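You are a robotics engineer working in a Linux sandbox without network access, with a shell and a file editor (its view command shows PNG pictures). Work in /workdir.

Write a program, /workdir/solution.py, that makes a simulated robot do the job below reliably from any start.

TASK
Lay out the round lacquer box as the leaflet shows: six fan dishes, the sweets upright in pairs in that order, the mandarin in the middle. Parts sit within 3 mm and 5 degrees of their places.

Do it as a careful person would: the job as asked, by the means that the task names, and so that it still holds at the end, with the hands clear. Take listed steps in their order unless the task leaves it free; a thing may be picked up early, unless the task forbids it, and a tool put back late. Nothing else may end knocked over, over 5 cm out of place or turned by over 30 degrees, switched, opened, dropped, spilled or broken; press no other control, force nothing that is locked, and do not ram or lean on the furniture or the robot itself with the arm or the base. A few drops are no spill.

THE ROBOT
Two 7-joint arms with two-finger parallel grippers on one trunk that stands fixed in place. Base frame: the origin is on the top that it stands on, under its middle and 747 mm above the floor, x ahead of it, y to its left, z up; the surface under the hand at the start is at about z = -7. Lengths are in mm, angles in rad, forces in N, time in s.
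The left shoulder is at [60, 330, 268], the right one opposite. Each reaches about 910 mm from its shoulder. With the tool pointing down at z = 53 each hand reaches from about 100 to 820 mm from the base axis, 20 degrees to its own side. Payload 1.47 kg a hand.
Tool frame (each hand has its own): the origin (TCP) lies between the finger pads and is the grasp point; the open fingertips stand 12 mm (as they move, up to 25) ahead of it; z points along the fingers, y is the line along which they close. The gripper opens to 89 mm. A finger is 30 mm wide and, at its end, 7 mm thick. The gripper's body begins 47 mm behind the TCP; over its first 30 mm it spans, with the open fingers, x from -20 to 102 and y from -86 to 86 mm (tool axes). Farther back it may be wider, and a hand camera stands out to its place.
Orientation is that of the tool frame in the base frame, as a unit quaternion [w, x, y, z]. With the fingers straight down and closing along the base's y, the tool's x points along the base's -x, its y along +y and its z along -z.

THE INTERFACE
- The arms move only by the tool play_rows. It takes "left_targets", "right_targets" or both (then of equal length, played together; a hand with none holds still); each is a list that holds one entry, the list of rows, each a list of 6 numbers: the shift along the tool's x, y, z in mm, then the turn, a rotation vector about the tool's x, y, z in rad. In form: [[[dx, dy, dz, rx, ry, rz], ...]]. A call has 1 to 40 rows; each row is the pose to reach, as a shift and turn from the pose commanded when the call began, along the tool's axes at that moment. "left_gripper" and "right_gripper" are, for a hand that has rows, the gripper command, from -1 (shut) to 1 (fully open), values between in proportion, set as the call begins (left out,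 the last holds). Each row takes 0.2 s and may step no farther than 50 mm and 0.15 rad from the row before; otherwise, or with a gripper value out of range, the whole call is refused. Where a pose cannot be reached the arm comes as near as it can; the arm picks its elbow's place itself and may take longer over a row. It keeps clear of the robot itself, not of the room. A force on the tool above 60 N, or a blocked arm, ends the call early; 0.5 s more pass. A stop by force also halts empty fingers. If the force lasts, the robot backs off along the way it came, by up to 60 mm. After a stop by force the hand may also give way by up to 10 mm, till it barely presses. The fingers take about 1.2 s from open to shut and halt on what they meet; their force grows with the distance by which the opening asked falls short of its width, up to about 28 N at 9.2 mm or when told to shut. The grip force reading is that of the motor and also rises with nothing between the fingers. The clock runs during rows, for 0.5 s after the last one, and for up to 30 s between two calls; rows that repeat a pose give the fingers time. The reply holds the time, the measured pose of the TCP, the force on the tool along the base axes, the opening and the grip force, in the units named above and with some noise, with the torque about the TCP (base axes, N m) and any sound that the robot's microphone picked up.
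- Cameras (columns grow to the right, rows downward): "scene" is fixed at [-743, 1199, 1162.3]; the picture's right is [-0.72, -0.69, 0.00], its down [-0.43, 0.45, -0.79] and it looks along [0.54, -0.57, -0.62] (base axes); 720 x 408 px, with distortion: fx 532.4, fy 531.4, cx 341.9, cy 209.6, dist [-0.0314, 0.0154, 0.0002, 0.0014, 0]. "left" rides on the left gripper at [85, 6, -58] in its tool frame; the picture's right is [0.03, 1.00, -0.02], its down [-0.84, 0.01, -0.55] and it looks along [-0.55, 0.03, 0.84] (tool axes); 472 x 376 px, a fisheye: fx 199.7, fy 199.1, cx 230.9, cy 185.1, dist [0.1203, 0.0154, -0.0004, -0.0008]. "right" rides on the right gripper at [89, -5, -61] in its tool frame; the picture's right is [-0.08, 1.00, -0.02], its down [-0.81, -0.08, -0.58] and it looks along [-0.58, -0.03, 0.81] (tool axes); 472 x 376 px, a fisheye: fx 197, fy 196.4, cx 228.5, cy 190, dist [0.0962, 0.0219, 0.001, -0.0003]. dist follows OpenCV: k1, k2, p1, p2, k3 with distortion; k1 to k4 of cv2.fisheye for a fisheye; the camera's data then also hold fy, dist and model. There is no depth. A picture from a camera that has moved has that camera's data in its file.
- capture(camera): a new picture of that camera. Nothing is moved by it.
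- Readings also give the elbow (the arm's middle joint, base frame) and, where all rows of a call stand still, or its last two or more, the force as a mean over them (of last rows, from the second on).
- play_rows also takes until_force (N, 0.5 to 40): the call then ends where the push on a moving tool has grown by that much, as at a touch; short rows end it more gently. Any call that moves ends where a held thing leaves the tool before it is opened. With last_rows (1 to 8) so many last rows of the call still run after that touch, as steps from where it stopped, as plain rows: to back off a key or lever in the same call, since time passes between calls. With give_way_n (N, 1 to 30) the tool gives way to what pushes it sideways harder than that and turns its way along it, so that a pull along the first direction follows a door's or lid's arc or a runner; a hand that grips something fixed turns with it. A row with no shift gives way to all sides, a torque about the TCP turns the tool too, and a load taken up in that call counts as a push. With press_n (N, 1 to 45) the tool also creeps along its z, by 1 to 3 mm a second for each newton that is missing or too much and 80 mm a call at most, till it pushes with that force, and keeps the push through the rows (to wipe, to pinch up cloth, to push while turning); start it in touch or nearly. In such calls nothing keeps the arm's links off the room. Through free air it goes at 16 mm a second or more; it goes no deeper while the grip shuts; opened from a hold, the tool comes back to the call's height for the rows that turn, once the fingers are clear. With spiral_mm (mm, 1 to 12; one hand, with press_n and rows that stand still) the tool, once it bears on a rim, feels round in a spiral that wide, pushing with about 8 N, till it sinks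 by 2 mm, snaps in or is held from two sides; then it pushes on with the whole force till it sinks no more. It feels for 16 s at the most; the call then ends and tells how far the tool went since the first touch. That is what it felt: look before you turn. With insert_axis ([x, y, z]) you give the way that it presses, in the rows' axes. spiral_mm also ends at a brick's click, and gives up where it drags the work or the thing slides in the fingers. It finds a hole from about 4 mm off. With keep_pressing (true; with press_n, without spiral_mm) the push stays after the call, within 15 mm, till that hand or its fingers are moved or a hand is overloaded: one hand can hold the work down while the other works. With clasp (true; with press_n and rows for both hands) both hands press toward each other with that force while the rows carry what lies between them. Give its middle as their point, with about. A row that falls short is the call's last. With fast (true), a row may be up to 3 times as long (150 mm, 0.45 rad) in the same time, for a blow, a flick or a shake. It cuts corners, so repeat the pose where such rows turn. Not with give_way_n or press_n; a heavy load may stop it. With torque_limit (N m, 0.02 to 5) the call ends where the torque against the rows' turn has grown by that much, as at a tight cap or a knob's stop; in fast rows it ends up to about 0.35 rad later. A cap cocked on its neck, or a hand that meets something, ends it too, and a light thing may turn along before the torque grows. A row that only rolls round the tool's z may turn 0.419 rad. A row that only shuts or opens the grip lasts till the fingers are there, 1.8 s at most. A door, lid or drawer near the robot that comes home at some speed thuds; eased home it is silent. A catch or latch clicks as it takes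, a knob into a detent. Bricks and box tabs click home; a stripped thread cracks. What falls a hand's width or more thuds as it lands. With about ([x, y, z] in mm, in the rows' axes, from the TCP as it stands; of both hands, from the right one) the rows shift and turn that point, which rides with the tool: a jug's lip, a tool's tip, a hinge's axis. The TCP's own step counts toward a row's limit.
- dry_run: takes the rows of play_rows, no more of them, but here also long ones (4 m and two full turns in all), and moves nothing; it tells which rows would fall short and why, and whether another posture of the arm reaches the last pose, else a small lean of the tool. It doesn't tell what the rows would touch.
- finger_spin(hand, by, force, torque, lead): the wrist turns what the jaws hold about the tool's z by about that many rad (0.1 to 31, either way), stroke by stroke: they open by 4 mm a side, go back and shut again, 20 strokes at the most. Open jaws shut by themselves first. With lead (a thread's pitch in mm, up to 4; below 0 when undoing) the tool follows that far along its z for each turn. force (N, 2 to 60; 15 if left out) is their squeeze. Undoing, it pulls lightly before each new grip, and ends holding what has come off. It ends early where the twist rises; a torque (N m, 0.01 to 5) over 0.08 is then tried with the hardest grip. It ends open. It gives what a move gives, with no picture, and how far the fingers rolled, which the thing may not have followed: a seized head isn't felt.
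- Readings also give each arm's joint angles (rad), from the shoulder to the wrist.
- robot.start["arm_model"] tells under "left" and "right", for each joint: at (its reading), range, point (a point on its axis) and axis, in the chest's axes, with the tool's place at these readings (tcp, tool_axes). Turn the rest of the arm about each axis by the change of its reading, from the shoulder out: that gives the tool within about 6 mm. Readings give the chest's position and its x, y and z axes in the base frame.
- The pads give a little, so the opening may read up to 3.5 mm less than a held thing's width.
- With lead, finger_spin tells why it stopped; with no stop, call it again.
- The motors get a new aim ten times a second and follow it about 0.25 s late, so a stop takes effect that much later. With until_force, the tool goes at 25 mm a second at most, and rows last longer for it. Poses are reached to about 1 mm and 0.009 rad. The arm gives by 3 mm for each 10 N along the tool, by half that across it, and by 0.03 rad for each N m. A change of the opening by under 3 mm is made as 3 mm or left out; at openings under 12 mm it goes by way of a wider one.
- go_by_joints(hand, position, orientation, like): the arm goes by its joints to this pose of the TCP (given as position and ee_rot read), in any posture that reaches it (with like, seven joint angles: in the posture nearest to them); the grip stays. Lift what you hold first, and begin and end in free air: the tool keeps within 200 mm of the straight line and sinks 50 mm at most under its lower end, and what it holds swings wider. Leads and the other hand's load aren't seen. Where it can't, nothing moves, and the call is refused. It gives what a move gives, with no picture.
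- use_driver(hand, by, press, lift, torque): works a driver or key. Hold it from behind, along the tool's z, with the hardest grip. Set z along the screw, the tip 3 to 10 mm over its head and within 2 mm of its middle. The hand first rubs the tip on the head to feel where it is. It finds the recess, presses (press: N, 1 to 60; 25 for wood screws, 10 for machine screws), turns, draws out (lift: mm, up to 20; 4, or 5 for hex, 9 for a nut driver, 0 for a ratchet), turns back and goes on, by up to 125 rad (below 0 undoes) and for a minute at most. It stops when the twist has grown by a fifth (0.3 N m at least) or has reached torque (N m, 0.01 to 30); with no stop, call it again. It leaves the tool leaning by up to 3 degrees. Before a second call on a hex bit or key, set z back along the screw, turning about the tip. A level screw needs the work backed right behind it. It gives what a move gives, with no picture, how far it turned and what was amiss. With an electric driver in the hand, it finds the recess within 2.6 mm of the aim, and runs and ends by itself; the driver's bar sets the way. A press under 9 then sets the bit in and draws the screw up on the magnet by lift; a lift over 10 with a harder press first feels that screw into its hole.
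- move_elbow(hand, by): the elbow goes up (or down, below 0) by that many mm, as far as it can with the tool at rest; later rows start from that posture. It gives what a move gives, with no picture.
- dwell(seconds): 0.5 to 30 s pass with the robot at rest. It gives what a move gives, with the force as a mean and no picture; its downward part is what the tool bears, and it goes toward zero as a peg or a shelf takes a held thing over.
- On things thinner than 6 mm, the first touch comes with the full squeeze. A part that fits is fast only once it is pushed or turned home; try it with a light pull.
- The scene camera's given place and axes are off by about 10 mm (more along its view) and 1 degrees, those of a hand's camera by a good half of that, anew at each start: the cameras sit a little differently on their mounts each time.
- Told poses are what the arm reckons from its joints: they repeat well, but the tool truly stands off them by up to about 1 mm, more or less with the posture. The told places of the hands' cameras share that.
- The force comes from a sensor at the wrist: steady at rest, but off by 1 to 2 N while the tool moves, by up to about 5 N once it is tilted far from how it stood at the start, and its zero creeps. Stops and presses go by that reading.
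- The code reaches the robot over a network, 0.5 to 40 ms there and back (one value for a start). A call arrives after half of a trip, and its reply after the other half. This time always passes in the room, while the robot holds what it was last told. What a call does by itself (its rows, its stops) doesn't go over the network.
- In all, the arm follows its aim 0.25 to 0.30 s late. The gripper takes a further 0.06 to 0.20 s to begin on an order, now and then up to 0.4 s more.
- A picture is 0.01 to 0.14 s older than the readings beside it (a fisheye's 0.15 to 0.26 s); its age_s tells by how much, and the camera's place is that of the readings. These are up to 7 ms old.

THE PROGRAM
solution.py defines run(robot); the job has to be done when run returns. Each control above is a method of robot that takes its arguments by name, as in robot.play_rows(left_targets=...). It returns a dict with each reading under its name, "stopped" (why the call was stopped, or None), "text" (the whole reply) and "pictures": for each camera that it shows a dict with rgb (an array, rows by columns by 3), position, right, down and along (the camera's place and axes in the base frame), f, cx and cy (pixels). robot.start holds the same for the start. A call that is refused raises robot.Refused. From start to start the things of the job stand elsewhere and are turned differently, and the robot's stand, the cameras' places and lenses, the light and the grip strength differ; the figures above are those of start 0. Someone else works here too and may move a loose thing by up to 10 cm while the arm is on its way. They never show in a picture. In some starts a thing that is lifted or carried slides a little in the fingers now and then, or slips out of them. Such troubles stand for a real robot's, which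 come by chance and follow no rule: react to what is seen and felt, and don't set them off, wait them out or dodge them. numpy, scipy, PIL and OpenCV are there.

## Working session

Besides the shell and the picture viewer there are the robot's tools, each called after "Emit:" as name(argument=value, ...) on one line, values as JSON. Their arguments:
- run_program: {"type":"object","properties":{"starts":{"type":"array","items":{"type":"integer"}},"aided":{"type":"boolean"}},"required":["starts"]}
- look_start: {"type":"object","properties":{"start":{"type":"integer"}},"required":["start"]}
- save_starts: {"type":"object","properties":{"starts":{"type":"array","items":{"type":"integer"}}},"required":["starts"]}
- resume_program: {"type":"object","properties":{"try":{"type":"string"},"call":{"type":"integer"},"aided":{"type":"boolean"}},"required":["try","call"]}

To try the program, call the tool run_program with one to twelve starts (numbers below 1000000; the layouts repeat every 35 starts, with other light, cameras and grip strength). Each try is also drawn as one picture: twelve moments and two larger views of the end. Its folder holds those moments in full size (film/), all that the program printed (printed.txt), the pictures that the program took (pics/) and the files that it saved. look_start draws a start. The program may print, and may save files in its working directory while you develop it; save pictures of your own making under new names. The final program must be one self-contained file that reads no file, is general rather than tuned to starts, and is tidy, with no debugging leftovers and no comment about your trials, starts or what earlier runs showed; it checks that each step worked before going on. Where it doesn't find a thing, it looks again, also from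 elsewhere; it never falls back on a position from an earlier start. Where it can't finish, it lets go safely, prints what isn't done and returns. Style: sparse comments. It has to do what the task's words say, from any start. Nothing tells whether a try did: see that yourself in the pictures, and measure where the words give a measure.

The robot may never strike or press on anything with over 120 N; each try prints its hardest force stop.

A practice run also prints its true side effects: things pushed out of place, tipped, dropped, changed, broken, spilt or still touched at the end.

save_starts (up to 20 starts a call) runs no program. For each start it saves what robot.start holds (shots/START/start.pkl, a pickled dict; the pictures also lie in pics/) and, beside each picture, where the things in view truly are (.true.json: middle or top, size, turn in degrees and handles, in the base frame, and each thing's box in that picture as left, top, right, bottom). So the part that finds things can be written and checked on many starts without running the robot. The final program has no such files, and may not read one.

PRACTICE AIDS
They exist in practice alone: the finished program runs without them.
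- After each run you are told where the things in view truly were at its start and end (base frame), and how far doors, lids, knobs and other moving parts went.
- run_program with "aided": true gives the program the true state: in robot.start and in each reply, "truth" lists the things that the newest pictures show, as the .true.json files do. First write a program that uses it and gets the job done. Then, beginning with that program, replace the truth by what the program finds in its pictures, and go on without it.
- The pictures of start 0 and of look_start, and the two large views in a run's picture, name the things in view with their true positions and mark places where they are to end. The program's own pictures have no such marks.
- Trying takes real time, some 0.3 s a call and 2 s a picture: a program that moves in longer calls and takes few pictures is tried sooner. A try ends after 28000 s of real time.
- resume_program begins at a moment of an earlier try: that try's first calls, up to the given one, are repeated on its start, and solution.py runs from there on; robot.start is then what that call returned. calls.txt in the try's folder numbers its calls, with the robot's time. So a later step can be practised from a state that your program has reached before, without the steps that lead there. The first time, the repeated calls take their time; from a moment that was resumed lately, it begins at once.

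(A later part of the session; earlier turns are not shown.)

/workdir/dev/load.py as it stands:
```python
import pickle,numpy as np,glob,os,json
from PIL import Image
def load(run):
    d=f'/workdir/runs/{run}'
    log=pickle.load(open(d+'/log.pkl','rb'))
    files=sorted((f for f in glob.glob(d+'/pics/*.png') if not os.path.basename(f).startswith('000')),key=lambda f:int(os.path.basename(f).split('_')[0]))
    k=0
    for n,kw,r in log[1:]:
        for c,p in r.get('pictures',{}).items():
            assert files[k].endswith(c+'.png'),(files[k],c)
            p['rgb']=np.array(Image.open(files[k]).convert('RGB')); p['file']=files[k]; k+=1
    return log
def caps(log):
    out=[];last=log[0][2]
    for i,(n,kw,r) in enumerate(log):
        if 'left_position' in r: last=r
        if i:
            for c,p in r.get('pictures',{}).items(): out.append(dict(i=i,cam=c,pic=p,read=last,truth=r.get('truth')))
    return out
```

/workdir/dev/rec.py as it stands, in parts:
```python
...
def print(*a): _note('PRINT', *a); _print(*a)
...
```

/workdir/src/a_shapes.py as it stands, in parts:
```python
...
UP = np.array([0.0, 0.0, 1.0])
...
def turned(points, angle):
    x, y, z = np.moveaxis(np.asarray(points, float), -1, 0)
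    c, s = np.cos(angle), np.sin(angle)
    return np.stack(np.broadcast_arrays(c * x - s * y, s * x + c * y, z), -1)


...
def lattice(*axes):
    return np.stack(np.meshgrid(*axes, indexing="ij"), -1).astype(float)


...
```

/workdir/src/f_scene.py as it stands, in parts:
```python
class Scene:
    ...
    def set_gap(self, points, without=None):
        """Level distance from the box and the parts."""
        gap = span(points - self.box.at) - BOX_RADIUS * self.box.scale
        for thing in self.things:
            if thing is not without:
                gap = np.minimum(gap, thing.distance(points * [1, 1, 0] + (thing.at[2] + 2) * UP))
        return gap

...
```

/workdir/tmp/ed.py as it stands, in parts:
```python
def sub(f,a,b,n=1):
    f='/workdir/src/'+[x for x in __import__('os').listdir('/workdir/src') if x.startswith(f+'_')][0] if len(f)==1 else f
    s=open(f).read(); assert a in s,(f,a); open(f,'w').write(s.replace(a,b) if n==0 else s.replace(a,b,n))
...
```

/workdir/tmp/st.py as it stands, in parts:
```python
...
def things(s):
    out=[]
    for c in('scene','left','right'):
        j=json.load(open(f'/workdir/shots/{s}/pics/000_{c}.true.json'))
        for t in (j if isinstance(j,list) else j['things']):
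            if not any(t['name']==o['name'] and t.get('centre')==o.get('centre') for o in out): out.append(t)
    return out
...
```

```bash
cd /workdir && cat src/d_find.py src/e_hand.py src/f_scene.py
```

```text
CELL = 4.0
TABLE_LOW, TABLE_HIGH = np.array([-100.0, -1100.0]), np.array([800.0, 900.0])


def level_grid(height, low=TABLE_LOW, high=TABLE_HIGH, step=CELL):
    return lattice(np.arange(low[0], high[0], step), np.arange(low[1], high[1], step), [height])[:, :, 0]


def on_map(table_map, points):
    cells = np.moveaxis((points[..., :2] - TABLE_LOW) / CELL, -1, 0)
    return ndimage.map_coordinates(table_map, cells.reshape(2, -1), order=1).reshape(cells.shape[1:])


def blur(image, sigma):
    return cv2.GaussianBlur(image.astype(np.float32), (0, 0), sigma)


def patch(reach):
    steps = np.arange(-reach, reach + 1)
    return lattice(steps, steps, [0])[:, :, 0]


def mean_over(image, weights):
    return cv2.filter2D(image.astype(np.float32), -1, (weights / weights.sum()).astype(np.float32))


def summits(score, apart, least):
    """The cells at which a score peaks, best first."""
    tops = cv2.dilate(score, (span(patch(apart)) <= apart).astype(np.uint8))
    return sorted(map(tuple, np.argwhere((score == tops) & (score > least))), key=lambda cell: -score[cell])


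def find_box(views, scale=1.0):
    """Where the table shows a red rim with a red middle, or None."""
    grid = level_grid(0.7 * BOX_HEIGHT)
    red = weight = 0
    for view in views:
        trust = view.sees(grid) * view.steepness(grid) ** 6
        red, weight = red + trust * (view.sample(view.chroma, grid)[..., 0] > 0.7), weight + trust
    red, radius = red / (weight + 0.003), span(patch(40)) * CELL / scale
    score = mean_over(red, radius < 42) + mean_over(red, abs(radius - 113) < 5) - 2 * mean_over(red, abs(radius - 135) < 9)
    cells = summits(score, 30, 0.6)
    return grid[cells[0]] * [1, 1, 0] if cells else None


def wood_chroma(views, box):
    around = box.at + np.array([140, 160, 180, 200])[:, None, None] * box.scale * CIRCLE
    seen = np.concatenate([view.sample(view.chroma, around)[view.sees(around)] for view in views])[:, :2]
    stray = span(seen - np.median(seen, 0))
    return np.median(seen[stray <= np.median(stray)], 0)


def unlike_wood(difference):
    """Wood in the shade is darker and more yellow, which counts for little."""
    paler, pinker, lighter = np.moveaxis(turned(difference, -2.05), -1, 0)
    return np.hypot(np.maximum(paler, -paler / 3), pinker) + 0.2 * excess(lighter - 0.1) + excess(-0.6 - lighter)


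def against_wood(view, grid):
    """The picture laid flat: its colour less that of the wood nearby, and how far to trust it."""
    trust = view.sees(grid) * excess(view.steepness(grid)) ** 6
    colour = view.colour(grid)
    coarse = blur(colour, 1)[::2, ::2]
    wood = coarse * [0, 0, 1]
    for _ in range(10):
        bare = ndimage.binary_erosion((trust[::2, ::2] > 0.002) & (unlike_wood(coarse - wood) < 0.065))[..., None]
        wood = blur(coarse * bare, 10) / (blur(bare, 10)[..., None] + [0.002, 0.002, 1e-5])
        wood = (blur(coarse * bare, 3) + 0.03 * wood) / (blur(bare, 3)[..., None] + 0.03)
    return colour - cv2.resize(wood, colour.shape[1::-1]), trust


def wood_seen(views, grid):
    """Where each view shows wood, and where they do on the whole."""
    differences, trusts = zip(*(against_wood(view, grid) for view in views))
    woods = unlike_wood(np.array(differences)) < 0.11
    return woods, ((woods * trusts).sum(0) + 6e-5) / (sum(trusts) + 1e-4)


def largest_patch(mask):
    patches, _ = ndimage.label(ndimage.binary_opening(mask, span(patch(2)) <= 2))
    return patches == np.bincount(patches[patches > 0], minlength=2).argmax()


def find_tray(views, box):
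    """The largest patch near the box that has wood along four square sides, or None."""
    grid = level_grid(TRAY_HEIGHT * box.scale)
    wood = wood_seen(views, grid)[1]
    wood[(span(grid - box.at) < BOX_RADIUS * box.scale + 4) | (stand_gap(grid * [1, 1, 0]) < 6)] = 0.6
    depth = CELL * ndimage.distance_transform_edt(~largest_patch(wood > 0.5))
    steps, best = np.arange(40.0, 230), (1.6, None)
    for cell in summits(blur(depth, 5) * (depth < 135) * (span(grid - box.at) < 550), 25, 55):
        for yaw in np.radians(np.arange(-45, 45, 0.75)):
            lines = turned(lattice(steps, np.arange(-72, 73, 6), [0])[:, :, 0], yaw + np.pi / 2 * np.arange(4)[:, None, None])
            shares = on_map(wood, grid[cell] + lines).mean(2)
            edges = shares[:, 6:] - np.maximum.accumulate(shares, 1)[:, :-6]
            if edges.max(1).sum() > best[0] and edges.max(1).min() > 0.15:
                ahead, behind = steps[edges.argmax(1) + 3].reshape(2, 2)
                at = grid[cell] * [1, 1, 0] + turned(np.r_[ahead - behind, 0] / 2, yaw)
                best = edges.max(1).sum(), Tray(at, yaw, box.scale, (ahead + behind) / 2)
    return best[1]


def height_limit(ground):
    """How high things can be that hide the table: wide ones are boards that lean back, the others are small."""
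    row = np.arange(len(ground))[:, None]
    front, back = np.maximum.accumulate(ground * row), np.logical_or.accumulate(ground[::-1])[::-1]
    hidden = ~ground & (front > 0)
    board = ndimage.binary_dilation(ndimage.binary_opening(hidden, np.ones((1, 50))), iterations=12, mask=hidden)
    radius = CELL * ndimage.maximum_filter(ndimage.distance_transform_edt(hidden & back), 13)
    return np.where(board, 12 + 1.9 * CELL * (row - front), np.clip(4.5 * radius - 10, 0, 115) * hidden)


class Room:
    """Distances from whatever else stands about. Space is free where a view sees table or set through it."""
    STEP, TOP = 8.0, 296.0

    def __init__(self, views, covered):
        table = level_grid(0)
        (woods, wood), covered = wood_seen(views, table), covered(table, 12)
        ground = largest_patch((wood > 0.5) | covered)
        grid = level_grid(0, step=self.STEP)[:, :, None] + np.arange(0, self.TOP, self.STEP)[:, None] * UP
        taken = grid[..., 2] < on_map(height_limit(ground), grid)
        for view, wood in zip(views, woods):
            bare = (wood & ground | covered) & view.sees(table)
            behind = view.position + (grid - view.position) * view.position[2] / (view.position[2] - grid[..., 2:])
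            taken &= on_map(bare.astype(np.float32), behind) < 0.8
        self.field = self.STEP * (ndimage.distance_transform_edt(~taken) - ndimage.distance_transform_edt(taken))

    def gap(self, points):
        cells = (points - np.r_[TABLE_LOW, 0]).reshape(-1, 3).T / self.STEP
        gap = ndimage.map_coordinates(self.field, cells, order=1, mode="nearest").reshape(points.shape[:-1])
        return np.maximum(gap, points[..., 2] - self.TOP)


def find_dishes(views, scale, covered, wanted):
    """Fan-shaped white patches with wood or known things all round them, where `wanted` holds; best first."""
    grid = level_grid(0.6 * DISH_HEIGHT * scale)
    colours, trusts = map(np.array, zip(*(against_wood(view, grid) for view in views)))
    whites = np.clip((colours[..., 1] - colours[..., 0]) / 0.16, 0, 1) * (colours[..., 0] < 0.1)
    maps = np.array([np.where(colours[..., 2] > -0.45, whites, 0.2), np.clip(unlike_wood(colours) / 0.1 - 0.3, 0, 1)])
    white, other = ((maps * trusts ** 1.5).sum(1) + 1e-4) / ((trusts ** 1.5).sum(0) + 3e-4) * ~covered(grid)
    yaws, scores = np.radians(np.arange(0, 360, 6)), []
    for yaw in yaws:
        distance = dish_distance(turned(patch(24) * CELL / scale, -yaw))
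        scores.append(mean_over(white, np.clip(-distance - 1, 0, 4)) - mean_over(other, np.clip(distance, 0, 4) * excess(26 - distance)))
    scores, dishes = np.dstack(scores), []
    for cell in summits(scores.max(2) * wanted(grid), 12, 0.4)[:8]:
        near = tuple(slice(max(index - 5, 0), index + 6) for index in cell)
        by_yaw, fits = scores[near].max((0, 1)), []
        for k in np.flatnonzero((by_yaw == ndimage.maximum_filter(by_yaw, 7, mode="wrap")) & (by_yaw > by_yaw.max() - 0.1)):
            guess = Thing("dish", grid[near].reshape(-1, 3)[scores[near][..., k].argmax()] * [1, 1, 0], scale, yaws[k])
            dish, share = fit_dish(best_views(views, guess.at), guess, reaches=(9, 6, 4, 3))
            fits.append(replace(dish if share > 0.3 else guess, belief=by_yaw[k] + 0.3 * share))
        dishes.append(max(fits, key=lambda dish: dish.belief))
    return sorted(dishes, key=lambda dish: -dish.belief)


def round_spots(views, shape, scale, low, high, wanted):
    """Places at which something of this shape's size stands out all round, best first."""
    grid = level_grid(scale * (shape.waist + 2), low, high, scale * shape.radius / 6)
    total = weight = 0
    for view in views:
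        flat = blur(view.colour(grid) * [1, 1, 0.5], 1)
        sides = []
        for out in CIRCLE[::6, :2]:
            inner, outer = (np.roll(flat, np.round(k * out).astype(int), (0, 1)) for k in (3.6, 8))
            sides.append(np.linalg.norm(inner - outer, axis=-1))
        trust = ndimage.minimum_filter(view.sees(grid), 11) * view.steepness(grid) ** 6
        total, weight = total + trust * np.sort(sides, 0)[1:5].mean(0), weight + trust
    score = blur(total / (weight + 0.01), 1) * wanted(grid).astype(np.float32)
    return [grid[cell] * [1, 1, 0] for cell in summits(score, 9, 0.035)[:40]]


def colours_of(views, thing):
    """The colour of a round thing and that of its background."""
    own, behind, weights = [], [], []
    for view in views:
        points, normals, _ = silhouette(thing, view)
        middle = thing.at + points.mean(0)
        inside = middle + np.array([0.2, 0.45, 0.65])[:, None, None] * (points - points.mean(0))
        inside, around = inside[view.sees(inside)], thing.at + points + 7 * normals
        around = view.colour(around[view.sees(around)]) if view.sees(around).sum() > 5 else None
        if len(inside) > 40 and around is not None:
            own.append(view.colour(inside).mean(0))
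            behind.append(np.median(around[around[:, 2] >= np.median(around[:, 2])], 0))
            weights.append(view.worth(middle) + 1e-6)
    if not weights:
        return np.full((2, 3), 9.0)
    return np.average([own, behind], 1, weights)


def colour_misfit(views, thing, white):
    """How far, in tolerances, a thing's colour is from that of its kind."""
    own, behind = colours_of(views, thing)
    reference = behind if span(behind[:2] - white) < 0.1 else np.r_[white, behind[2] + 0.15]
    mean, stray = COLOURS[thing.kind]
    return np.linalg.norm((own - reference - mean) / stray)


def find_rounds(views, kinds, scale, around, reach, floor, wanted):
    """For each spot that may be one of these kinds: the thing of each kind as it fits there."""
    shapes = {Thing(kind, around, scale).shape: kind for kind in kinds}
    found = []
    for spot in round_spots(views, next(iter(shapes)), scale, around[:2] - reach, around[:2] + reach, wanted):
        fits = {shape: fit_round(best_views(views, spot), Thing(kind, spot + floor(spot) * UP, scale))
                for shape, kind in shapes.items()}
        if max(share for _, share in fits.values()) > 0.68:
            fits = [fits[Thing(kind, spot, scale).shape] for kind in kinds]
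            found.append([replace(thing, kind=kind, belief=share) for kind, (thing, share) in zip(kinds, fits)])
    return found


def name_rounds(views, found, white):
    """Share the kinds out among the spots, by colour and outline."""
    if not found:
        return []
    costs = np.array([[colour_misfit(best_views(views, thing.at), thing, white) + 4 * (1 - thing.belief)
                       for thing in fits] for fits in found])
    pairs = zip(*optimize.linear_sum_assignment(np.minimum(costs, 5)))
    return [found[spot][kind] for spot, kind in pairs if costs[spot, kind] < 5]


SHOULDER = np.array([60.0, 330.0, 268.0])
FULLY_OPEN = 88.7
HIGH = 330.0


def tool_axes(yaw, tilt):
    yaw, tilt = np.broadcast_arrays(yaw, tilt)
    out, c, s = unit(yaw), np.cos(tilt)[..., None], np.sin(tilt)[..., None]
    return np.stack([s * UP - c * out, np.cross(UP, out), -s * out - c * UP], -1)


def raised(poses, by):
    return poses + np.asarray(by, float)[..., None] * [0, 0, 1, 0, 0]


def at_height(poses, height):
    return raised(poses, height - poses[..., 2])


class Hand:
    """One arm. Rows count from the pose last commanded, so that pose is tracked as `aim`."""

    def __init__(self, robot, name):
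        self.robot, self.name = robot, name
        self.side = 1 if name == "left" else -1
        self.base = SHOULDER * [1, self.side, 0]
        self.table, self.wood, self.mount_error = -5.0, np.zeros(2), np.zeros(6)
        self.read(robot.start)
        self.aim, self.aim_axes = self.position, self.axes
        position, axes = camera_place(robot.start["pictures"][name])
        self.mount = self.axes.T @ (position - self.position), self.axes.T @ axes
        self.rest = self.overhead(1.1, 400)

    def read(self, reply):
        self.position, self.force, self.joints, turn = (
            np.array(reply[f"{self.name}_{key}"], float) for key in ("position", "force", "joint angles", "ee_rot"))
        self.axes = Rotation.from_quat(np.roll(turn, -1)).as_matrix()
        self.opening = reply[f"{self.name}_width"]
        self.clamps = reply[f"{self.name}_finger_force"] > 8 and self.opening > 1.5
        return reply["stopped"]

    @property
    def pose(self):
        wrist = np.pi + self.side * self.joints[6]
        roll = wrist + wrapped(bearing(self.aim_axes[:, 1]) - np.pi / 2 - bearing(self.aim - self.base) - wrist)
        return np.r_[self.aim - self.table * UP, roll, np.arctan2(self.aim_axes[2, 0], -self.aim_axes[2, 2])]

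    @property
    def contorted(self):
        return abs(self.joints[2]) > 1.4 or abs(self.joints[4]) > 1.5 or self.joints[5] < 0

    def yaw(self, poses):
        return bearing(poses[..., :3] - self.base) + poses[..., 3]

    def frame(self, poses):
        return tool_axes(self.yaw(poses), poses[..., 4])

    def carried(self, poses, points):
        """Where points of the tool frame are at each pose."""
        return poses[..., None, :3] + points @ np.swapaxes(self.frame(poses), -1, -2)

    def poses(self, places, yaws, tilt):
        rolls = (yaws - bearing(places - self.base)) % (2 * np.pi)
        return np.concatenate([places, np.stack(np.broadcast_arrays(rolls, tilt), -1)], -1)

    def to_polar(self, poses):
        offset = poses[..., :3] - self.base
        return np.concatenate([np.stack([span(offset), bearing(offset)], -1), poses[..., 2:]], -1)

    def from_polar(self, polar):
        return np.concatenate([(self.base + polar[..., :1] * unit(polar[..., 1]))[..., :2], polar[..., 2:]], -1)

    def overhead(self, outward, radius):
        return self.from_polar(np.array([radius, self.side * outward, HIGH, np.pi, 0.25]))

    def between(self, start, end, shares):
        """Poses on the way from start to end, which bends round the arm's base."""
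        start, end = self.to_polar(start)[..., None, :], self.to_polar(end)[..., None, :]
        return self.from_polar(start + np.reshape(shares, (-1, 1)) * (end - start))

    def effort(self, start, end, step=45.0):
        """How many rows the way takes at full speed."""
        start, end = self.to_polar(start), self.to_polar(end)
        out, round_, up, roll, tilt = np.moveaxis(end - start, -1, 0)
        length = np.sqrt(out ** 2 + (round_ * np.maximum(start[..., 0], end[..., 0])) ** 2 + up ** 2)
        return np.maximum(length / step, np.hypot(round_ + roll, tilt) / 0.13)

    def strain(self, poses):
        """A cost that grows as the arm folds up, stretches out or runs out of roll."""
        flange = poses[..., :3] - 247 * self.frame(poses)[..., 2] - self.base - SHOULDER * UP
        reach = np.hypot(span(flange) - 76, flange[..., 2])
        return ((excess(215 - span(flange)) / 20) ** 2 + (excess(146 - reach) / 5) ** 2 + (excess(reach - 600) / 20) ** 2
                + (excess(np.abs(poses[..., 3] - np.pi) - 2.85) / 0.07) ** 2)

    def targets(self, poses):
        shifts = (poses[:, :3] + self.table * UP - self.aim) @ self.aim_axes
        turns = Rotation.from_matrix(self.aim_axes.T @ self.frame(poses)).as_rotvec()
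        return {f"{self.name}_targets": [np.c_[shifts, turns].tolist()]}

    def out_of_reach(self, path):
        """The first pose on a path that the arm would not reach, or None."""
        legs = [(a, b, self.effort(a, b)) for a, b in zip([self.pose] + path, path) if self.effort(a, b) > 0.01]
        stride = max(4.0, sum(effort for _, _, effort in legs) / (40 - len(legs)))
        poses = [self.between(a, b, np.linspace(0, 1, int(effort / stride) + 2)[1:]) for a, b, effort in legs]
        poses = np.concatenate(poses or [[self.pose]])
        short = re.search(r"fall short: row (\d+)", self.robot.dry_run(**self.targets(poses))["text"])
        return poses[int(short[1]) - 1] if short else None

    def move(self, goal, step=45.0, **guard):
        """Ease over to a pose. Returns why the arm did not get there, or None."""
        effort = self.effort(self.pose, goal, step)
        if effort > 22:
            return self.move(self.between(self.pose, goal, 0.5)[0], step, **guard) or self.move(goal, step, **guard)
        rows = np.arange(int(effort) + 3) + 0.5
        speeds = np.minimum(2, np.minimum(rows, rows[::-1]))
        poses = self.between(self.pose, goal, np.r_[np.cumsum(speeds) / speeds.sum(), 1])
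        reply = self.robot.play_rows(**self.targets(poses), **guard)
        stopped = self.read(reply)
        self.aim, self.aim_axes = goal[:3] + self.table * UP, self.frame(goal)
        miss, twist = self.position - self.aim, Rotation.from_matrix(self.aim_axes.T @ self.axes).as_rotvec()
        if not stopped and np.linalg.norm(np.r_[miss, 100 * twist]) > (2.5 if "out of reach" in reply["text"] else 12):
            stopped = "the arm fell short"
        trust = 1.0 if stopped else 0.4 if step <= 15 else 0.15
        self.aim, self.aim_axes = self.aim + trust * miss, self.aim_axes @ Rotation.from_rotvec(trust * twist).as_matrix()
        return stopped

    def follow(self, path, step=45.0):
        for start, goal in zip([self.pose] + path, path):
            stopped = self.effort(start, goal, 15.0) > 0.02 and self.move(goal, step)
            if stopped:
                raise Trouble(stopped)

    def lower(self, goal, step, force=3.0):
        """Feel the way straight down to a pose. Returns how far above it the hand was stopped twice."""
        touch = np.inf
        while self.move(goal, step, until_force=force):
            self.aim, self.aim_axes = np.r_[goal[:2], self.position[2]], self.frame(goal)
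            if touch - self.position[2] < 1:
                break
            touch = self.position[2]
        return self.position[2] - self.table - goal[2]

    def wait(self, **order):
        return self.read(self.robot.play_rows(**{f"{self.name}_targets": [[[0.0] * 6] * 2]}, **order))

    def open_to(self, opening):
        self.wait(**{f"{self.name}_gripper": float(np.clip(2 * opening / FULLY_OPEN - 1, -1, 1))})

    def settle_at(self, opening):
        """Set the jaws and wait till they are at rest: they bounce on soft things."""
        self.open_to(opening)
        for _ in range(5):
            before = self.opening
            if not self.wait() and abs(self.opening - before) < 0.5:
                break

    def straighten(self):
        """Bring the elbow back over the line from the shoulder to the hand."""
        pose = self.to_polar(self.pose)
        like = [-self.side * pose[1], -0.4, 0.0, 2.2, 0.0, 1.2, self.side * (pose[3] - np.pi)]
        turn = np.roll(Rotation.from_matrix(self.aim_axes).as_quat(), 1)
        self.read(self.robot.go_by_joints(hand=self.name, position=self.aim.tolist(), orientation=turn.tolist(),
                                          like=np.array(like).tolist()))

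    def look(self):
        return View(self.robot.capture(camera=self.name)["pictures"][self.name], self)


class Scene:
    """What is known of the table: the box, the parts of the set, and the room around them."""

    def __init__(self):
        self.box = self.room = self.tray = None
        self.white = np.array([-0.15, 0.2])
        self.things = []

    def placed(self, key):
        return next((thing for thing in self.things if thing.place == key), None)

    def loose(self, kind):
        return [thing for thing in self.things if thing.kind == kind and thing.place is None]

    def dishes_in_box(self):
        return [thing for thing in self.things if thing.kind == "dish" and thing.place is not None]

    def unseen(self, kinds):
        """One entry for each part of these kinds whose whereabouts are not known."""
        known = [thing.kind for thing in self.things]
        return [kind for kind in kinds for _ in range(len(PLACES[kind]) - known.count(kind))]

    def parts(self, near, without=None, reach=190):
        return [thing for thing in self.things if thing is not without and span(thing.at - near) < reach]

    def bodies(self, near, without=None, reach=190):
        return [body for body in (self.box, self.tray) if body] + self.parts(near, without, reach)

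    def tray_gap(self, points):
        return self.tray.level_gap(points) if self.tray else np.full(points.shape[:-1], 999.0)

    def set_gap(self, points, without=None):
        """Level distance from the box and the parts."""
        gap = span(points - self.box.at) - BOX_RADIUS * self.box.scale
        for thing in self.things:
            if thing is not without:
                gap = np.minimum(gap, thing.distance(points * [1, 1, 0] + (thing.at[2] + 2) * UP))
        return gap

    def covered(self, points, margin=0.0):
        return np.min([self.set_gap(points), self.tray_gap(points), stand_gap(points * [1, 1, 0])], 0) < margin

    def floor(self, at):
        """The height at which a round thing stands at this place."""
        height = TRAY_FLOOR if self.tray_gap(at) < 0 else 0.0
        if span(at - self.box.at) < BOX_RADIUS * self.box.scale:
            height = BOX_FLOOR + DISH_FLOOR * (span(at - self.box.at) > DISH_INNER * self.box.scale)
        return height * self.box.scale

    def target(self, key):
        """A part in its place. A sweet's place lies halfway between what the box and its dish say."""
        target = self.box.place(key)
        dish = self.placed(key[:1]) if len(key) == 2 else None
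        if dish:
            cell = self.box.place(key[:1])
            by_dish = dish.at + turned(target.at - cell.at, dish.yaw - cell.yaw)
            target.at[:2] = (target.at + by_dish)[:2] / 2
        return target

    def move_box(self, box):
        for thing in self.things:
            if span(thing.at - self.box.at) < BOX_RADIUS * box.scale:
                thing.at = box.at + turned(thing.at - self.box.at, box.yaw - self.box.yaw)
                thing.yaw += box.yaw - self.box.yaw
        self.box = box

    def track_box(self, views, held=()):
        """Fit the box anew; False if it is not about where it was."""
        dishes, past = self.dishes_in_box(), self.parts(self.box.at) + list(held)
        for reaches in ((3, 2), (8, 5, 3, 2)):
            box, share = fit_box(views, self.box, dishes, past, reaches)
            if share > 0.55:
                self.move_box(box)
                return True
        return False

    def locate_box(self, views):
        """Fit the box, also if it has been moved; its cells keep their numbers."""
        at = find_box(views, self.box.scale)
        if at is not None and span(at - self.box.at) < 8 and self.track_box(views):
            return True
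        self.move_box(replace(self.box, at=self.box.at if at is None else at))
        self.move_box(fit_box(views, self.box, self.dishes_in_box(), (), (10, 6, 4))[0])
        self.move_box(replace(self.box, yaw=box_yaw(views, self.box, self.dishes_in_box())))
        return self.track_box(views)

    def track(self, views, thing):
        """Fit a part anew; False if it is not about where it was."""
        past = self.bodies(thing.at, thing, 130)
        if thing.kind == "dish":
            fitted, share = fit_dish(views, thing, past, (3, 2) if thing.place else (8, 5, 3, 2.5))
            found = share > 0.65
        else:
            fitted, share = fit_round(views, thing, past)
            found = share > 0.5 and colour_misfit(views, fitted, self.white) < 5
        if found:
            thing.at, thing.yaw = fitted.at, fitted.yaw
        return found

    def detect(self, views, kind, around, reach):
        """Forget the loose parts like `kind` around a place, and find them there afresh."""
        kinds, scale = SWEETS if kind in SWEETS else (kind,), self.box.scale
        self.things = [thing for thing in self.things
                       if thing.place is not None or thing.kind not in kinds or span(thing.at - around) > reach]
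        kept = [thing.at for thing in self.things if kind == "dish" or thing.kind != "dish"]

        def wanted(points):
            apart = np.min([span(points - at) for at in kept] + [stand_gap(points + 20 * UP) + 15], 0)
            return (span(points - around) < reach + 10) & (apart > 22) & (self.room.gap(points + 140 * UP) > 0)

        missing = self.unseen(kinds)
        if not missing:
            return
        if kind == "dish":
            found = find_dishes(views, scale, self.covered, wanted)[:len(missing)]
        else:
            spots = find_rounds(views, missing, scale, around, reach + 40, self.floor, wanted)
            if len(missing) > 6 and len(spots) > 6:
                self.white = np.median([colours_of(views, fits[0])[1, :2] for fits in spots[:10]], 0)
            found = name_rounds(views, spots, self.white)
        for thing in found:
            self.things.append(thing)
            thing.place = next((key for key in PLACES[thing.kind] if span(self.target(key).at - thing.at) < 8), None)
```

```bash
cd /workdir && cat tmp/p.py; cat dev/rec.py; cat mk; cat nt
```

```text
exec(open('/workdir/dev/off.py').read())
sys.path.insert(0,'/workdir/tmp'); from st import things
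import time
class FakeRobot:
    def __init__(s,st): s.start=pickle.load(open(f'/workdir/shots/{st}/start.pkl','rb'))
class NoRoom:
    def gap(s,p): return np.full(p.shape[:-1],200.)
for st in map(int,sys.argv[1:]):
    R=FakeRobot(st); H=[Hand(R,n) for n in('left','right')]; S=Scene(); S.room=NoRoom(); T=things(st)
    b=[t for t in T if 'box' in t['name']][0]; sc=b['size'][0]/240
    S.box=Box(np.r_[b['centre'][:2],0],-np.pi/2+wrapped(np.radians(b['yaw'])+np.pi/2,SIXTH),sc)
    for t in T:
        if 'dish' in t['name']:
            y=np.radians(t['yaw']+90); S.things.append(Thing('dish',np.r_[t['centre'][:2],0]+2.85*sc*unit(y),sc,y))
        elif t['name'] in SWEETS: S.things.append(Thing(t['name'],np.r_[t['centre'][:2],4.5*sc],sc))
    sw=[t.at.copy() for t in S.things if t.kind!='dish']
    (c,(a,bb),ang)=cv2.minAreaRect(np.array(sw)[:,:2].astype(np.float32)); S.tray=Tray(np.r_[c,0],np.radians(ang),sc,np.array([a,bb])/2+36)
    P=Planner(S,H); o=f'{st} s{sc:.2f}:'; t0=time.time(); V=len(sys.argv)<4
    def at(m): h=m.hand; h.aim=m.put[:3]+80*UP; h.aim_axes=h.frame(m.put); h.joints[6]=h.side*(m.put[3]-np.pi)
    for kind in list(PLACES)[:-1]:
        n=0
        if kind!='dish':
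            for k in S.unseen([kind]): S.things.append(Thing(kind,[p for p in sw if S.set_gap(p)>10][0].copy(),sc))
        while S.loose(kind) and n<9:
            n+=1
            M=P.plan(S.loose(kind),[S.target(k) for k in PLACES[kind] if not S.placed(k)])
            if not M: o+=f' FAIL{kind[0]}{[x.at[:2].round() for x in S.loose(kind)]}'; break
            m=min(M,key=lambda m:m.cost); cur=m.hand
            if m.cost>5 or m.target.place is None or V: o+=f" {kind[0]}{m.hand.name[0].upper()}{m.cost:.1f}"+(f"t{m.grasp.tilt}" if m.grasp.tilt else '')+(f'>relay' if m.target.place is None else '')
            h=m.grasp.held(m.thing,m.put[:3],cur.yaw(m.put)); m.thing.at,m.thing.yaw,m.thing.place=np.r_[h.at[:2],m.target.at[2]],h.yaw,m.target.place; at(m)
            if kind in SWEETS and m.target.place:
                if V: o+=f"{turned(h.at-m.target.at,-m.target.yaw).round(1)}sk{np.degrees(wrapped(cur.yaw(m.put)-m.target.yaw-np.pi/2,np.pi)):.0f}"
                if span(h.at-m.target.at)>1.2:
                    M=P.pushes(m.thing,m.target)
                    if not M: o+=' NOPUSH'; continue
                    m=min(M,key=lambda m:m.cost); m.thing.at=m.grasp.held(m.thing,m.put[:3],m.hand.yaw(m.put)).at; at(m)
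                    if V or m.cost>6: o+=f" (push{m.hand.name[0]}{m.cost:.1f} t{m.grasp.tilt} o{m.opening:.0f} rest{span(m.thing.at-m.target.at):.1f})"
    print(o,f'{time.time()-t0:.0f}s',flush=True)


# ---- development recorder (not part of the final program) ----
import pickle as _pickle, traceback as _tb, time as _time
np.set_printoptions(precision=1, suppress=True, linewidth=200)
_NOTES = []
class _Rec:
    def __init__(s, robot):
        s._r = robot; s.start = robot.start; s.Refused = robot.Refused; s.log = [('start', {}, robot.start)]; s.pics = 0; s.real = 0
    def __getattr__(s, name):
        f = getattr(s._r, name)
        def call(**k):
            t = _time.time()
            try: r = f(**k)
            except s._r.Refused as e:
                s.log.append((name, k, {'refused': str(e)})); raise
            s.real += _time.time() - t
            s.pics += len(r.get('pictures', {})); s.log.append((name, k, r)); return r
        return call
def _note(*a): _NOTES.append(f'{len(_REC.log)-1}/p{_REC.pics} ' + ' '.join(f'{x:.2f}' if isinstance(x, float) else str(x) for x in a))
def _true(kind, at, hand, now=False):
    T = next((r['truth'] for n, k, r in _REC.log[::-1] if (now or n == 'capture') and r.get('truth')), [])
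    T = [t for t in T if kind.split()[0] in t['name'] and 'centre' in t]
    if not T: return None
    t = min(T, key=lambda t: span(np.array(t['centre']) - at)); p = np.r_[t['centre'][:2], t['foot_top_z'][0] - hand.table]; y = np.radians(t['yaw'])
    if kind == 'dish': y += np.pi / 2; p = p + 2.85 * t['size'][0] / 106.4 * unit(y)
    return p, y, t['tilt']
def _err(th, hand):
    kind = getattr(th, 'kind', 'lacquer'); t = _true(kind, th.at, hand)
    if t is None or kind != 'lacquer' and span(t[0] - th.at) > 25: return ''
    y = f' {np.degrees(wrapped(th.yaw - t[1], SIXTH if kind == "lacquer" else 2 * np.pi)):.1f}deg' if kind in ('dish', 'lacquer') else ''
    return f'E{th.at - t[0]}{y}' + (f' TILT{t[2]}' if t[2] else '')
def _wrap(owner, name, after):
    f = owner[name] if isinstance(owner, dict) else getattr(owner, name)
    def g(*a, **k):
        r = f(*a, **k); after(r, *a, **k); return r
    owner.__setitem__(name, g) if isinstance(owner, dict) else setattr(owner, name, g)
_S = {}
_wrap(globals(), 'fit_outline', lambda r, *a, **k: _S.update(share=float(r[1])))
_wrap(globals(), 'fit_dish', lambda r, *a, **k: _S.update(col='', fit=r[0]))
_wrap(globals(), 'fit_round', lambda r, *a, **k: _S.update(fit=replace(r[0])))
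_wrap(globals(), 'colour_misfit', lambda r, *a, **k: _S.update(col=float(r)))
_wrap(globals(), 'fit_mount', lambda r, v, *a, **k: _note('mount', v[0].hand.name, r[0][:3], np.degrees(r[0][3:]), _err(r[1], v[0].hand), f's{r[1].scale:.4f}', float(r[2]), 'table', float(v[0].hand.table)))
_wrap(Scene, 'track', lambda r, s, v, t: _note(' track', t.kind[:5], bool(r), _S['share'], _S['col'], _err(t, v[0].hand)))
_wrap(Scene, 'track_box', lambda r, s, v, *a: _note(' box', bool(r), _S['share'], _err(s.box, v[0].hand)))
_wrap(Scene, 'detect', lambda r, s, v, kind, *a: _note('detect', kind, a, 'unseen', ''.join(k[0] for k in s.unseen(PLACES)), [f'{t.kind[0]}{t.belief:.2f}{_err(t, v[0].hand) or t.at}' for t in s.things if t.place is None and (t.kind == kind or kind in SWEETS and t.kind in SWEETS)]))
def _inh(r, s, m):
    h = m.hand; yaw = h.yaw(h.pose); x = m.grasp.held(m.thing, h.position - h.table * UP, yaw); tr = _true(m.thing.kind, x.at, h, True)
    _note(' held', tr and span(tr[0] - x.at) < 20 and (turned(tr[0] - x.at, -yaw), tr[2]))
_wrap(Job, 'carry', _inh)
_wrap(Hand, 'lower', lambda r, h, *a: _note(' lower', float(r), h.force, _REC.log[-1][2]['stopped'] and _REC.log[-1][2]['stopped'][:30]))
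_wrap(Hand, 'move', lambda r, h, *a, **k: r and not k and _note(' STOP', r, h.force))
_wrap(Hand, 'out_of_reach', lambda r, h, p: r is not None and _note(' dry', r, _REC.log[-1][2]['text'][:150]))
_wrap(Hand, 'settle_at', lambda r, h, o: _note(' grip', float(o), h.opening, _REC.log[-1][2][h.name + '_finger_force']))
_wrap(Hand, 'straighten', lambda r, h: _note(' straighten', h.joints))
_wrap(Job, 'choose', lambda m, *a: _note('PUSH' if m.is_push else 'PLAN', m.thing.kind[:5], m.hand.name, float(m.cost), m.pick, m.target.place, m.put, m.grasp.offset, float(m.opening)))
def _rel(s, t, at=None): g = s.scene.target(t.place); return turned((t.at if at is None else at) - g.at, -g.yaw)[:2]
_wrap(Job, 'measure', lambda r, s, t, *a: t.place is not None and _note(' MISS', t.kind[:5], t.place, bool(r), _rel(s, t), _err(t, s.hand)))
_JOB = []
_wrap(Job, '__init__', lambda r, s, robot: _JOB.insert(0, s))
def _score():
    J = _JOB[0]; S = J.scene; b = _true('lacquer', S.box.at, J.hand); out = []
    B = b and Box(b[0], S.box.yaw + wrapped(b[1] - S.box.yaw, SIXTH), S.box.scale)
    for kind, keys in PLACES.items():
        out.append(kind[0])
        for key in keys:
            t = B and _true(kind, B.place(key).at, J.hand); e = t and span(t[0] - B.place(key).at)
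            out.append((f'{J.miss(key):.1f}' if S.placed(key) else '-') + (f'/{e:.1f}' + (f'T{t[2]}' if t[2] else '') if t and e < 25 else ''))
    return ' '.join(out)
_print = print
def print(*a): _note('PRINT', *a); _print(*a)
_run = run
def run(robot):
    global _REC
    _REC = rec = _Rec(robot); t = _time.time(); _NOTES.clear()
    try: _run(rec)
    except Exception:
        print(_tb.format_exc()[-900:])
    finally:
        try: _print(_score())
        except Exception: _print(_tb.format_exc()[-300:])
        _print(f'calls {len(rec.log)} pics {rec.pics} real {_time.time() - t:.0f} s, robot {rec.real:.0f} s')
        if type(robot).__name__ != 'Replay':
            for n, k, r in rec.log[1:]:
                for p in r.get('pictures', {}).values(): p['rgb'] = None
            _pickle.dump(rec.log, open('log.pkl', 'wb')); open('notes.txt', 'w').write('\n'.join(_NOTES) + '\n')
#!/bin/bash
cd /workdir; if [ "$1" = final ]; then cat src/*.py > solution.py; else cat src/*.py dev/rec.py $1 > solution.py; fi; python -c "import solution" && wc -l solution.py
#!/bin/bash
# nt RUN FROM TO : notes between two calls, shortened
awk -F/ -v a=${2:-0} -v b=${3:-99999} '$1+0>=a && $1+0<=b && $1+0>0' runs/$1/notes.txt | sed -E 's/stopped in row ([0-9]+) \((left|right) hand\):?/stop\1/; s/ +/ /g; s/\[ /[/g; s/ \]/]/g' | cut -c1-${W:-170}
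```

```bash
cd /workdir && cat dev/off.py tmp/st.py tmp/ed.py; ls shots | tr '\n' ' '; python - <<'E'
import sys; sys.path.insert(0,'tmp')
from st import things
for t in things(0): print(t['name'],t['centre'],t['size'],t['yaw'])
E
```

```text
# offline harness: loads src modules and builds Views from logs
import sys,glob,pickle,types; sys.path.insert(0,'/workdir/dev')
from load import *
from PIL import Image
for _f in sorted(glob.glob('/workdir/src/*.py')): exec(compile(open(_f).read(),_f,'exec'),globals())
np.set_printoptions(precision=2,suppress=True,linewidth=190)
def fakehand(start,name):
    q=start[name+'_ee_rot']; R=Rotation.from_quat([*q[1:],q[0]]).as_matrix(); p,A=camera_place(start['pictures'][name])
    return types.SimpleNamespace(name=name,mount=(R.T@(p-start[name+'_position']),R.T@A),mount_error=np.zeros(6),opening=88.7,base=np.array([60,330 if name=='left' else -330,0.]),wood=np.zeros(2),table=-5.0)
def views(run,cal=None):
    L=load(run); H={n:fakehand(L[0][2],n) for n in('left','right')}; V=[]
    if cal:
        for n in H: H[n].mount_error=np.array(cal.get(n,np.zeros(6)))
    for c in caps(L):
        if c['cam']=='scene': continue
        h=H[c['cam']]; h.opening=c['read'][c['cam']+'_width']; v=View(c['pic'],h); v.truth=c['truth']; v.i=c['i']; v.read=c['read']; V.append(v)
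    return L,H,V
def tile(ims,path='/workdir/tmp/b.png',cols=4,scale=1):
    ims=[np.ascontiguousarray(np.clip(i if i.ndim==3 else np.dstack([i]*3),0,255).astype(np.uint8)) for i in ims]
    if scale!=1: ims=[cv2.resize(i,None,fx=scale,fy=scale,interpolation=cv2.INTER_AREA if scale<1 else cv2.INTER_CUBIC) for i in ims]
    Hh=max(i.shape[0] for i in ims);W=max(i.shape[1] for i in ims)
    ims=[np.pad(i,((0,Hh-i.shape[0]),(0,W-i.shape[1]),(0,0))) for i in ims]
    while len(ims)%cols: ims.append(ims[0]*0)
    Image.fromarray(np.vstack([np.hstack(ims[i:i+cols]) for i in range(0,len(ims),cols)])).save(path)
def cal011(s):
    c=pickle.load(open('/workdir/tmp/cal.pkl','rb')); return {n:c[s,n][:6] for n in('left','right') if (s,n) in c}
def setup011(s):
    c=pickle.load(open('/workdir/tmp/cal2.pkl','rb')); L,H,V=views(f'011_start{s}',{n:c[s,n][:6] for n in('left','right') if (s,n) in c})
    x=c.get((s,'left'),c[s,'right']); B=Box(x[6:9],x[9],x[10])
    for n in H: H[n].wood=wood_chroma([v for v in V if v.hand.name==n],B)
    S=[v for n in H for v in [w for w in V if w.hand.name==n][:3]]
    return L,H,V,S,B
def truths(V,key):
    out=[]
    for v in V:
        for t in v.truth or []:
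            if any(k in t['name'] for k in key) and 'centre' in t and not any(o['name']==t['name'] and np.hypot(*(np.array(o['centre'])-t['centre'])[:2])<5 for o in out): out.append(t)
    return out
def dish_truth(t):
    s=t['size'][0]/106.4; yaw=np.radians(t['yaw']+90); return Thing('dish',np.r_[t['centre'][:2],t['foot_top_z'][0]]+(DISH_MIDDLE-79.3)*s*unit(yaw),yaw)
def obj(d):
    if d is None: return None
    d=dict(d); return globals()[d.pop('cls')](**d)
def dataset(name):
    D=pickle.load(open(f'/workdir/data/{name}.pkl','rb')); L=load(name); H={n:types.SimpleNamespace(**h) for n,h in D['hands'].items()}; V=[]
    for v in D['views']:
        h=H[v['hand']]; h.opening=v['opening']; r=L[v['i']][2]; w=View(r['pictures'][h.name],h); w.truth=r.get('truth'); w.i=v['i']; V.append(w)
    for k in('hand','track','box','detect'):
        for e in D[k]:
            e['n']=e['v'][0]+1; e['v']=[V[i] for i in e['v']]
            for f in('was','now','box'):
                if f in e: e[f]=obj(e[f])
            for f in('past','things','held'):
                if f in e: e[f]=[obj(x) for x in e[f]]
        D[k]=[types.SimpleNamespace(**e) for e in D[k]]
    D['views']=V; D['log']=L; D['hands']=H
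    return types.SimpleNamespace(**D)
def overlay(v,pts,crop=None,zoom=3,colors=((0,255,0),(255,0,255),(0,200,255)),mask=True):
    im=v.rgb*(0.6+0.4*v.unhidden[...,None]) if mask else v.rgb
    im=cv2.resize(im,None,fx=zoom,fy=zoom,interpolation=cv2.INTER_CUBIC); P=[]
    for p,c in zip(pts,colors):
        q=(v.pixels(p)+0.5)*zoom-0.5; P.append(q)
        for x,y in q: cv2.circle(im,(int(round(x)),int(round(y))),1,c,-1)
    if crop:
        c=(P[0].min(0)+P[0].max(0))/2; w,h=crop if isinstance(crop,tuple) else (crop,crop)
        im=cv2.getRectSubPix(np.clip(im,0,255).astype(np.uint8),(w,h),(float(c[0]),float(c[1])))
    return im
def sil(t,v): return t.at+silhouette(t,v)[0] if t.kind!='dish' else t.at+t.scale*turned(RIM_POINTS,t.yaw)
import pickle,json,numpy as np,glob
B=np.array([[60,330],[60,-330.]])
def things(s):
    out=[]
    for c in('scene','left','right'):
        j=json.load(open(f'/workdir/shots/{s}/pics/000_{c}.true.json'))
        for t in (j if isinstance(j,list) else j['things']):
            if not any(t['name']==o['name'] and t.get('centre')==o.get('centre') for o in out): out.append(t)
    return out
if __name__=='__main__':
  for s in range(35):
    T=things(s); b=[t for t in T if 'box' in t['name']]
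    d=lambda t:np.hypot(*(np.array(t['centre'][:2])-B).T)
    o=f"{s} box {b[0]['centre'][:2]} {d(b[0]).round().astype(int)}" if b else f'{s} nobox'
    for t in T:
        if 'centre' not in t: continue
        r=d(t); n=t['name']
        if 'dish' in n and (r.min()<200 or r[0]>680):
            k=r.argmin(); v=B[k]-t['centre'][:2]; a=(np.degrees(np.arctan2(v[1],v[0]))-t['yaw']-90+90)%180-90
            o+=f" D{r.round().astype(int)}a{a:.0f}"
        if any(w in n for w in('ball','cookie','puff','mandarin')) and (r.min()<170 or r[1]>680): o+=f" {n[0]}{r.round().astype(int)}"
    L=[t for t in T if 'leaflet' in t['name']]
    print(o.replace('  ',' '),[(l['centre'],l['size'],l['yaw']) for l in L][:1] if s<12 else '')
def sub(f,a,b,n=1):
    f='/workdir/src/'+[x for x in __import__('os').listdir('/workdir/src') if x.startswith(f+'_')][0] if len(f)==1 else f
    s=open(f).read(); assert a in s,(f,a); open(f,'w').write(s.replace(a,b) if n==0 else s.replace(a,b,n))
def cut(f,a,b,new):
    f='/workdir/src/'+[x for x in __import__('os').listdir('/workdir/src') if x.startswith(f+'_')][0] if len(f)==1 else f
    s=open(f).read(); i=s.index(a); j=s.index(b,i+1) if b else len(s); open(f,'w').write(s[:i]+new+s[j:])
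0 1 10 11 12 13 14 15 16 17 18 19 2 20 21 22 23 24 25 26 27 28 29 3 30 31 32 33 34 4 5 6 7 8 9 round lacquer box [345.0, 169.0, 4.0] [255.0, 255.0, 20.0] -86.0
fan dish [201.0, 371.0, 5.0] [113.0, 68.0, 24.0] 47.0
fan dish [167.0, 509.0, 5.0] [113.0, 68.0, 24.0] -104.0
fan dish [321.0, 399.0, 5.0] [113.0, 68.0, 24.0] -73.0
fan dish [307.0, 550.0, 5.0] [113.0, 68.0, 24.0] -100.0
fan dish [436.0, 427.0, 5.0] [113.0, 68.0, 24.0] -96.0
fan dish [550.0, 570.0, 5.0] [113.0, 68.0, 24.0] -18.0
sesame ball [300.0, -17.0, 12.0] [32.0, 32.0, 29.0] -140.0
green tea ball [146.0, -31.0, 12.0] [32.0, 32.0, 29.0] 80.0
green tea ball [192.0, -21.0, 12.0] [32.0, 32.0, 29.0] -65.0
cocoa cookie [132.0, -139.0, 7.0] [34.0, 34.0, 18.0] -103.0
cocoa cookie [251.0, -41.0, 7.0] [34.0, 34.0, 18.0] 94.0
rose coconut ball [293.0, -165.0, 12.0] [32.0, 32.0, 29.0] 4.0
rose coconut ball [325.0, -93.0, 12.0] [32.0, 32.0, 29.0] -21.0
almond cookie [244.0, -151.0, 7.0] [34.0, 34.0, 18.0] -132.0
almond cookie [220.0, -108.0, 7.0] [34.0, 34.0, 18.0] -129.0
```

View /workdir/start0/pics/000_scene.png

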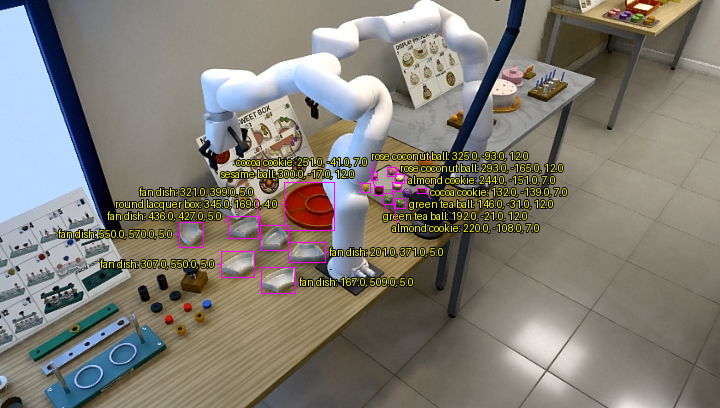

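```bash
cd /workdir && python - <<'E'
import sys; sys.path.insert(0,'tmp')
from ed import *
sub('/workdir/tmp/p.py',"[p for p in sw if S.set_gap(p)>10][0].copy()","max([p for p in sw]+[S.tray.at+4.5*UP+turned(np.r_[u*(S.tray.half_size-36),0],S.tray.yaw) for u in lattice(np.linspace(-1,1,9),np.linspace(-1,1,9)).reshape(-1,2)],key=lambda p:S.set_gap(p)).copy()")
E
./mk; (OMP_NUM_THREADS=1 nohup python tmp/p.py $(seq 0 34) > tmp/p_all.txt 2>&1 &)
```

```text
1784 solution.py
```

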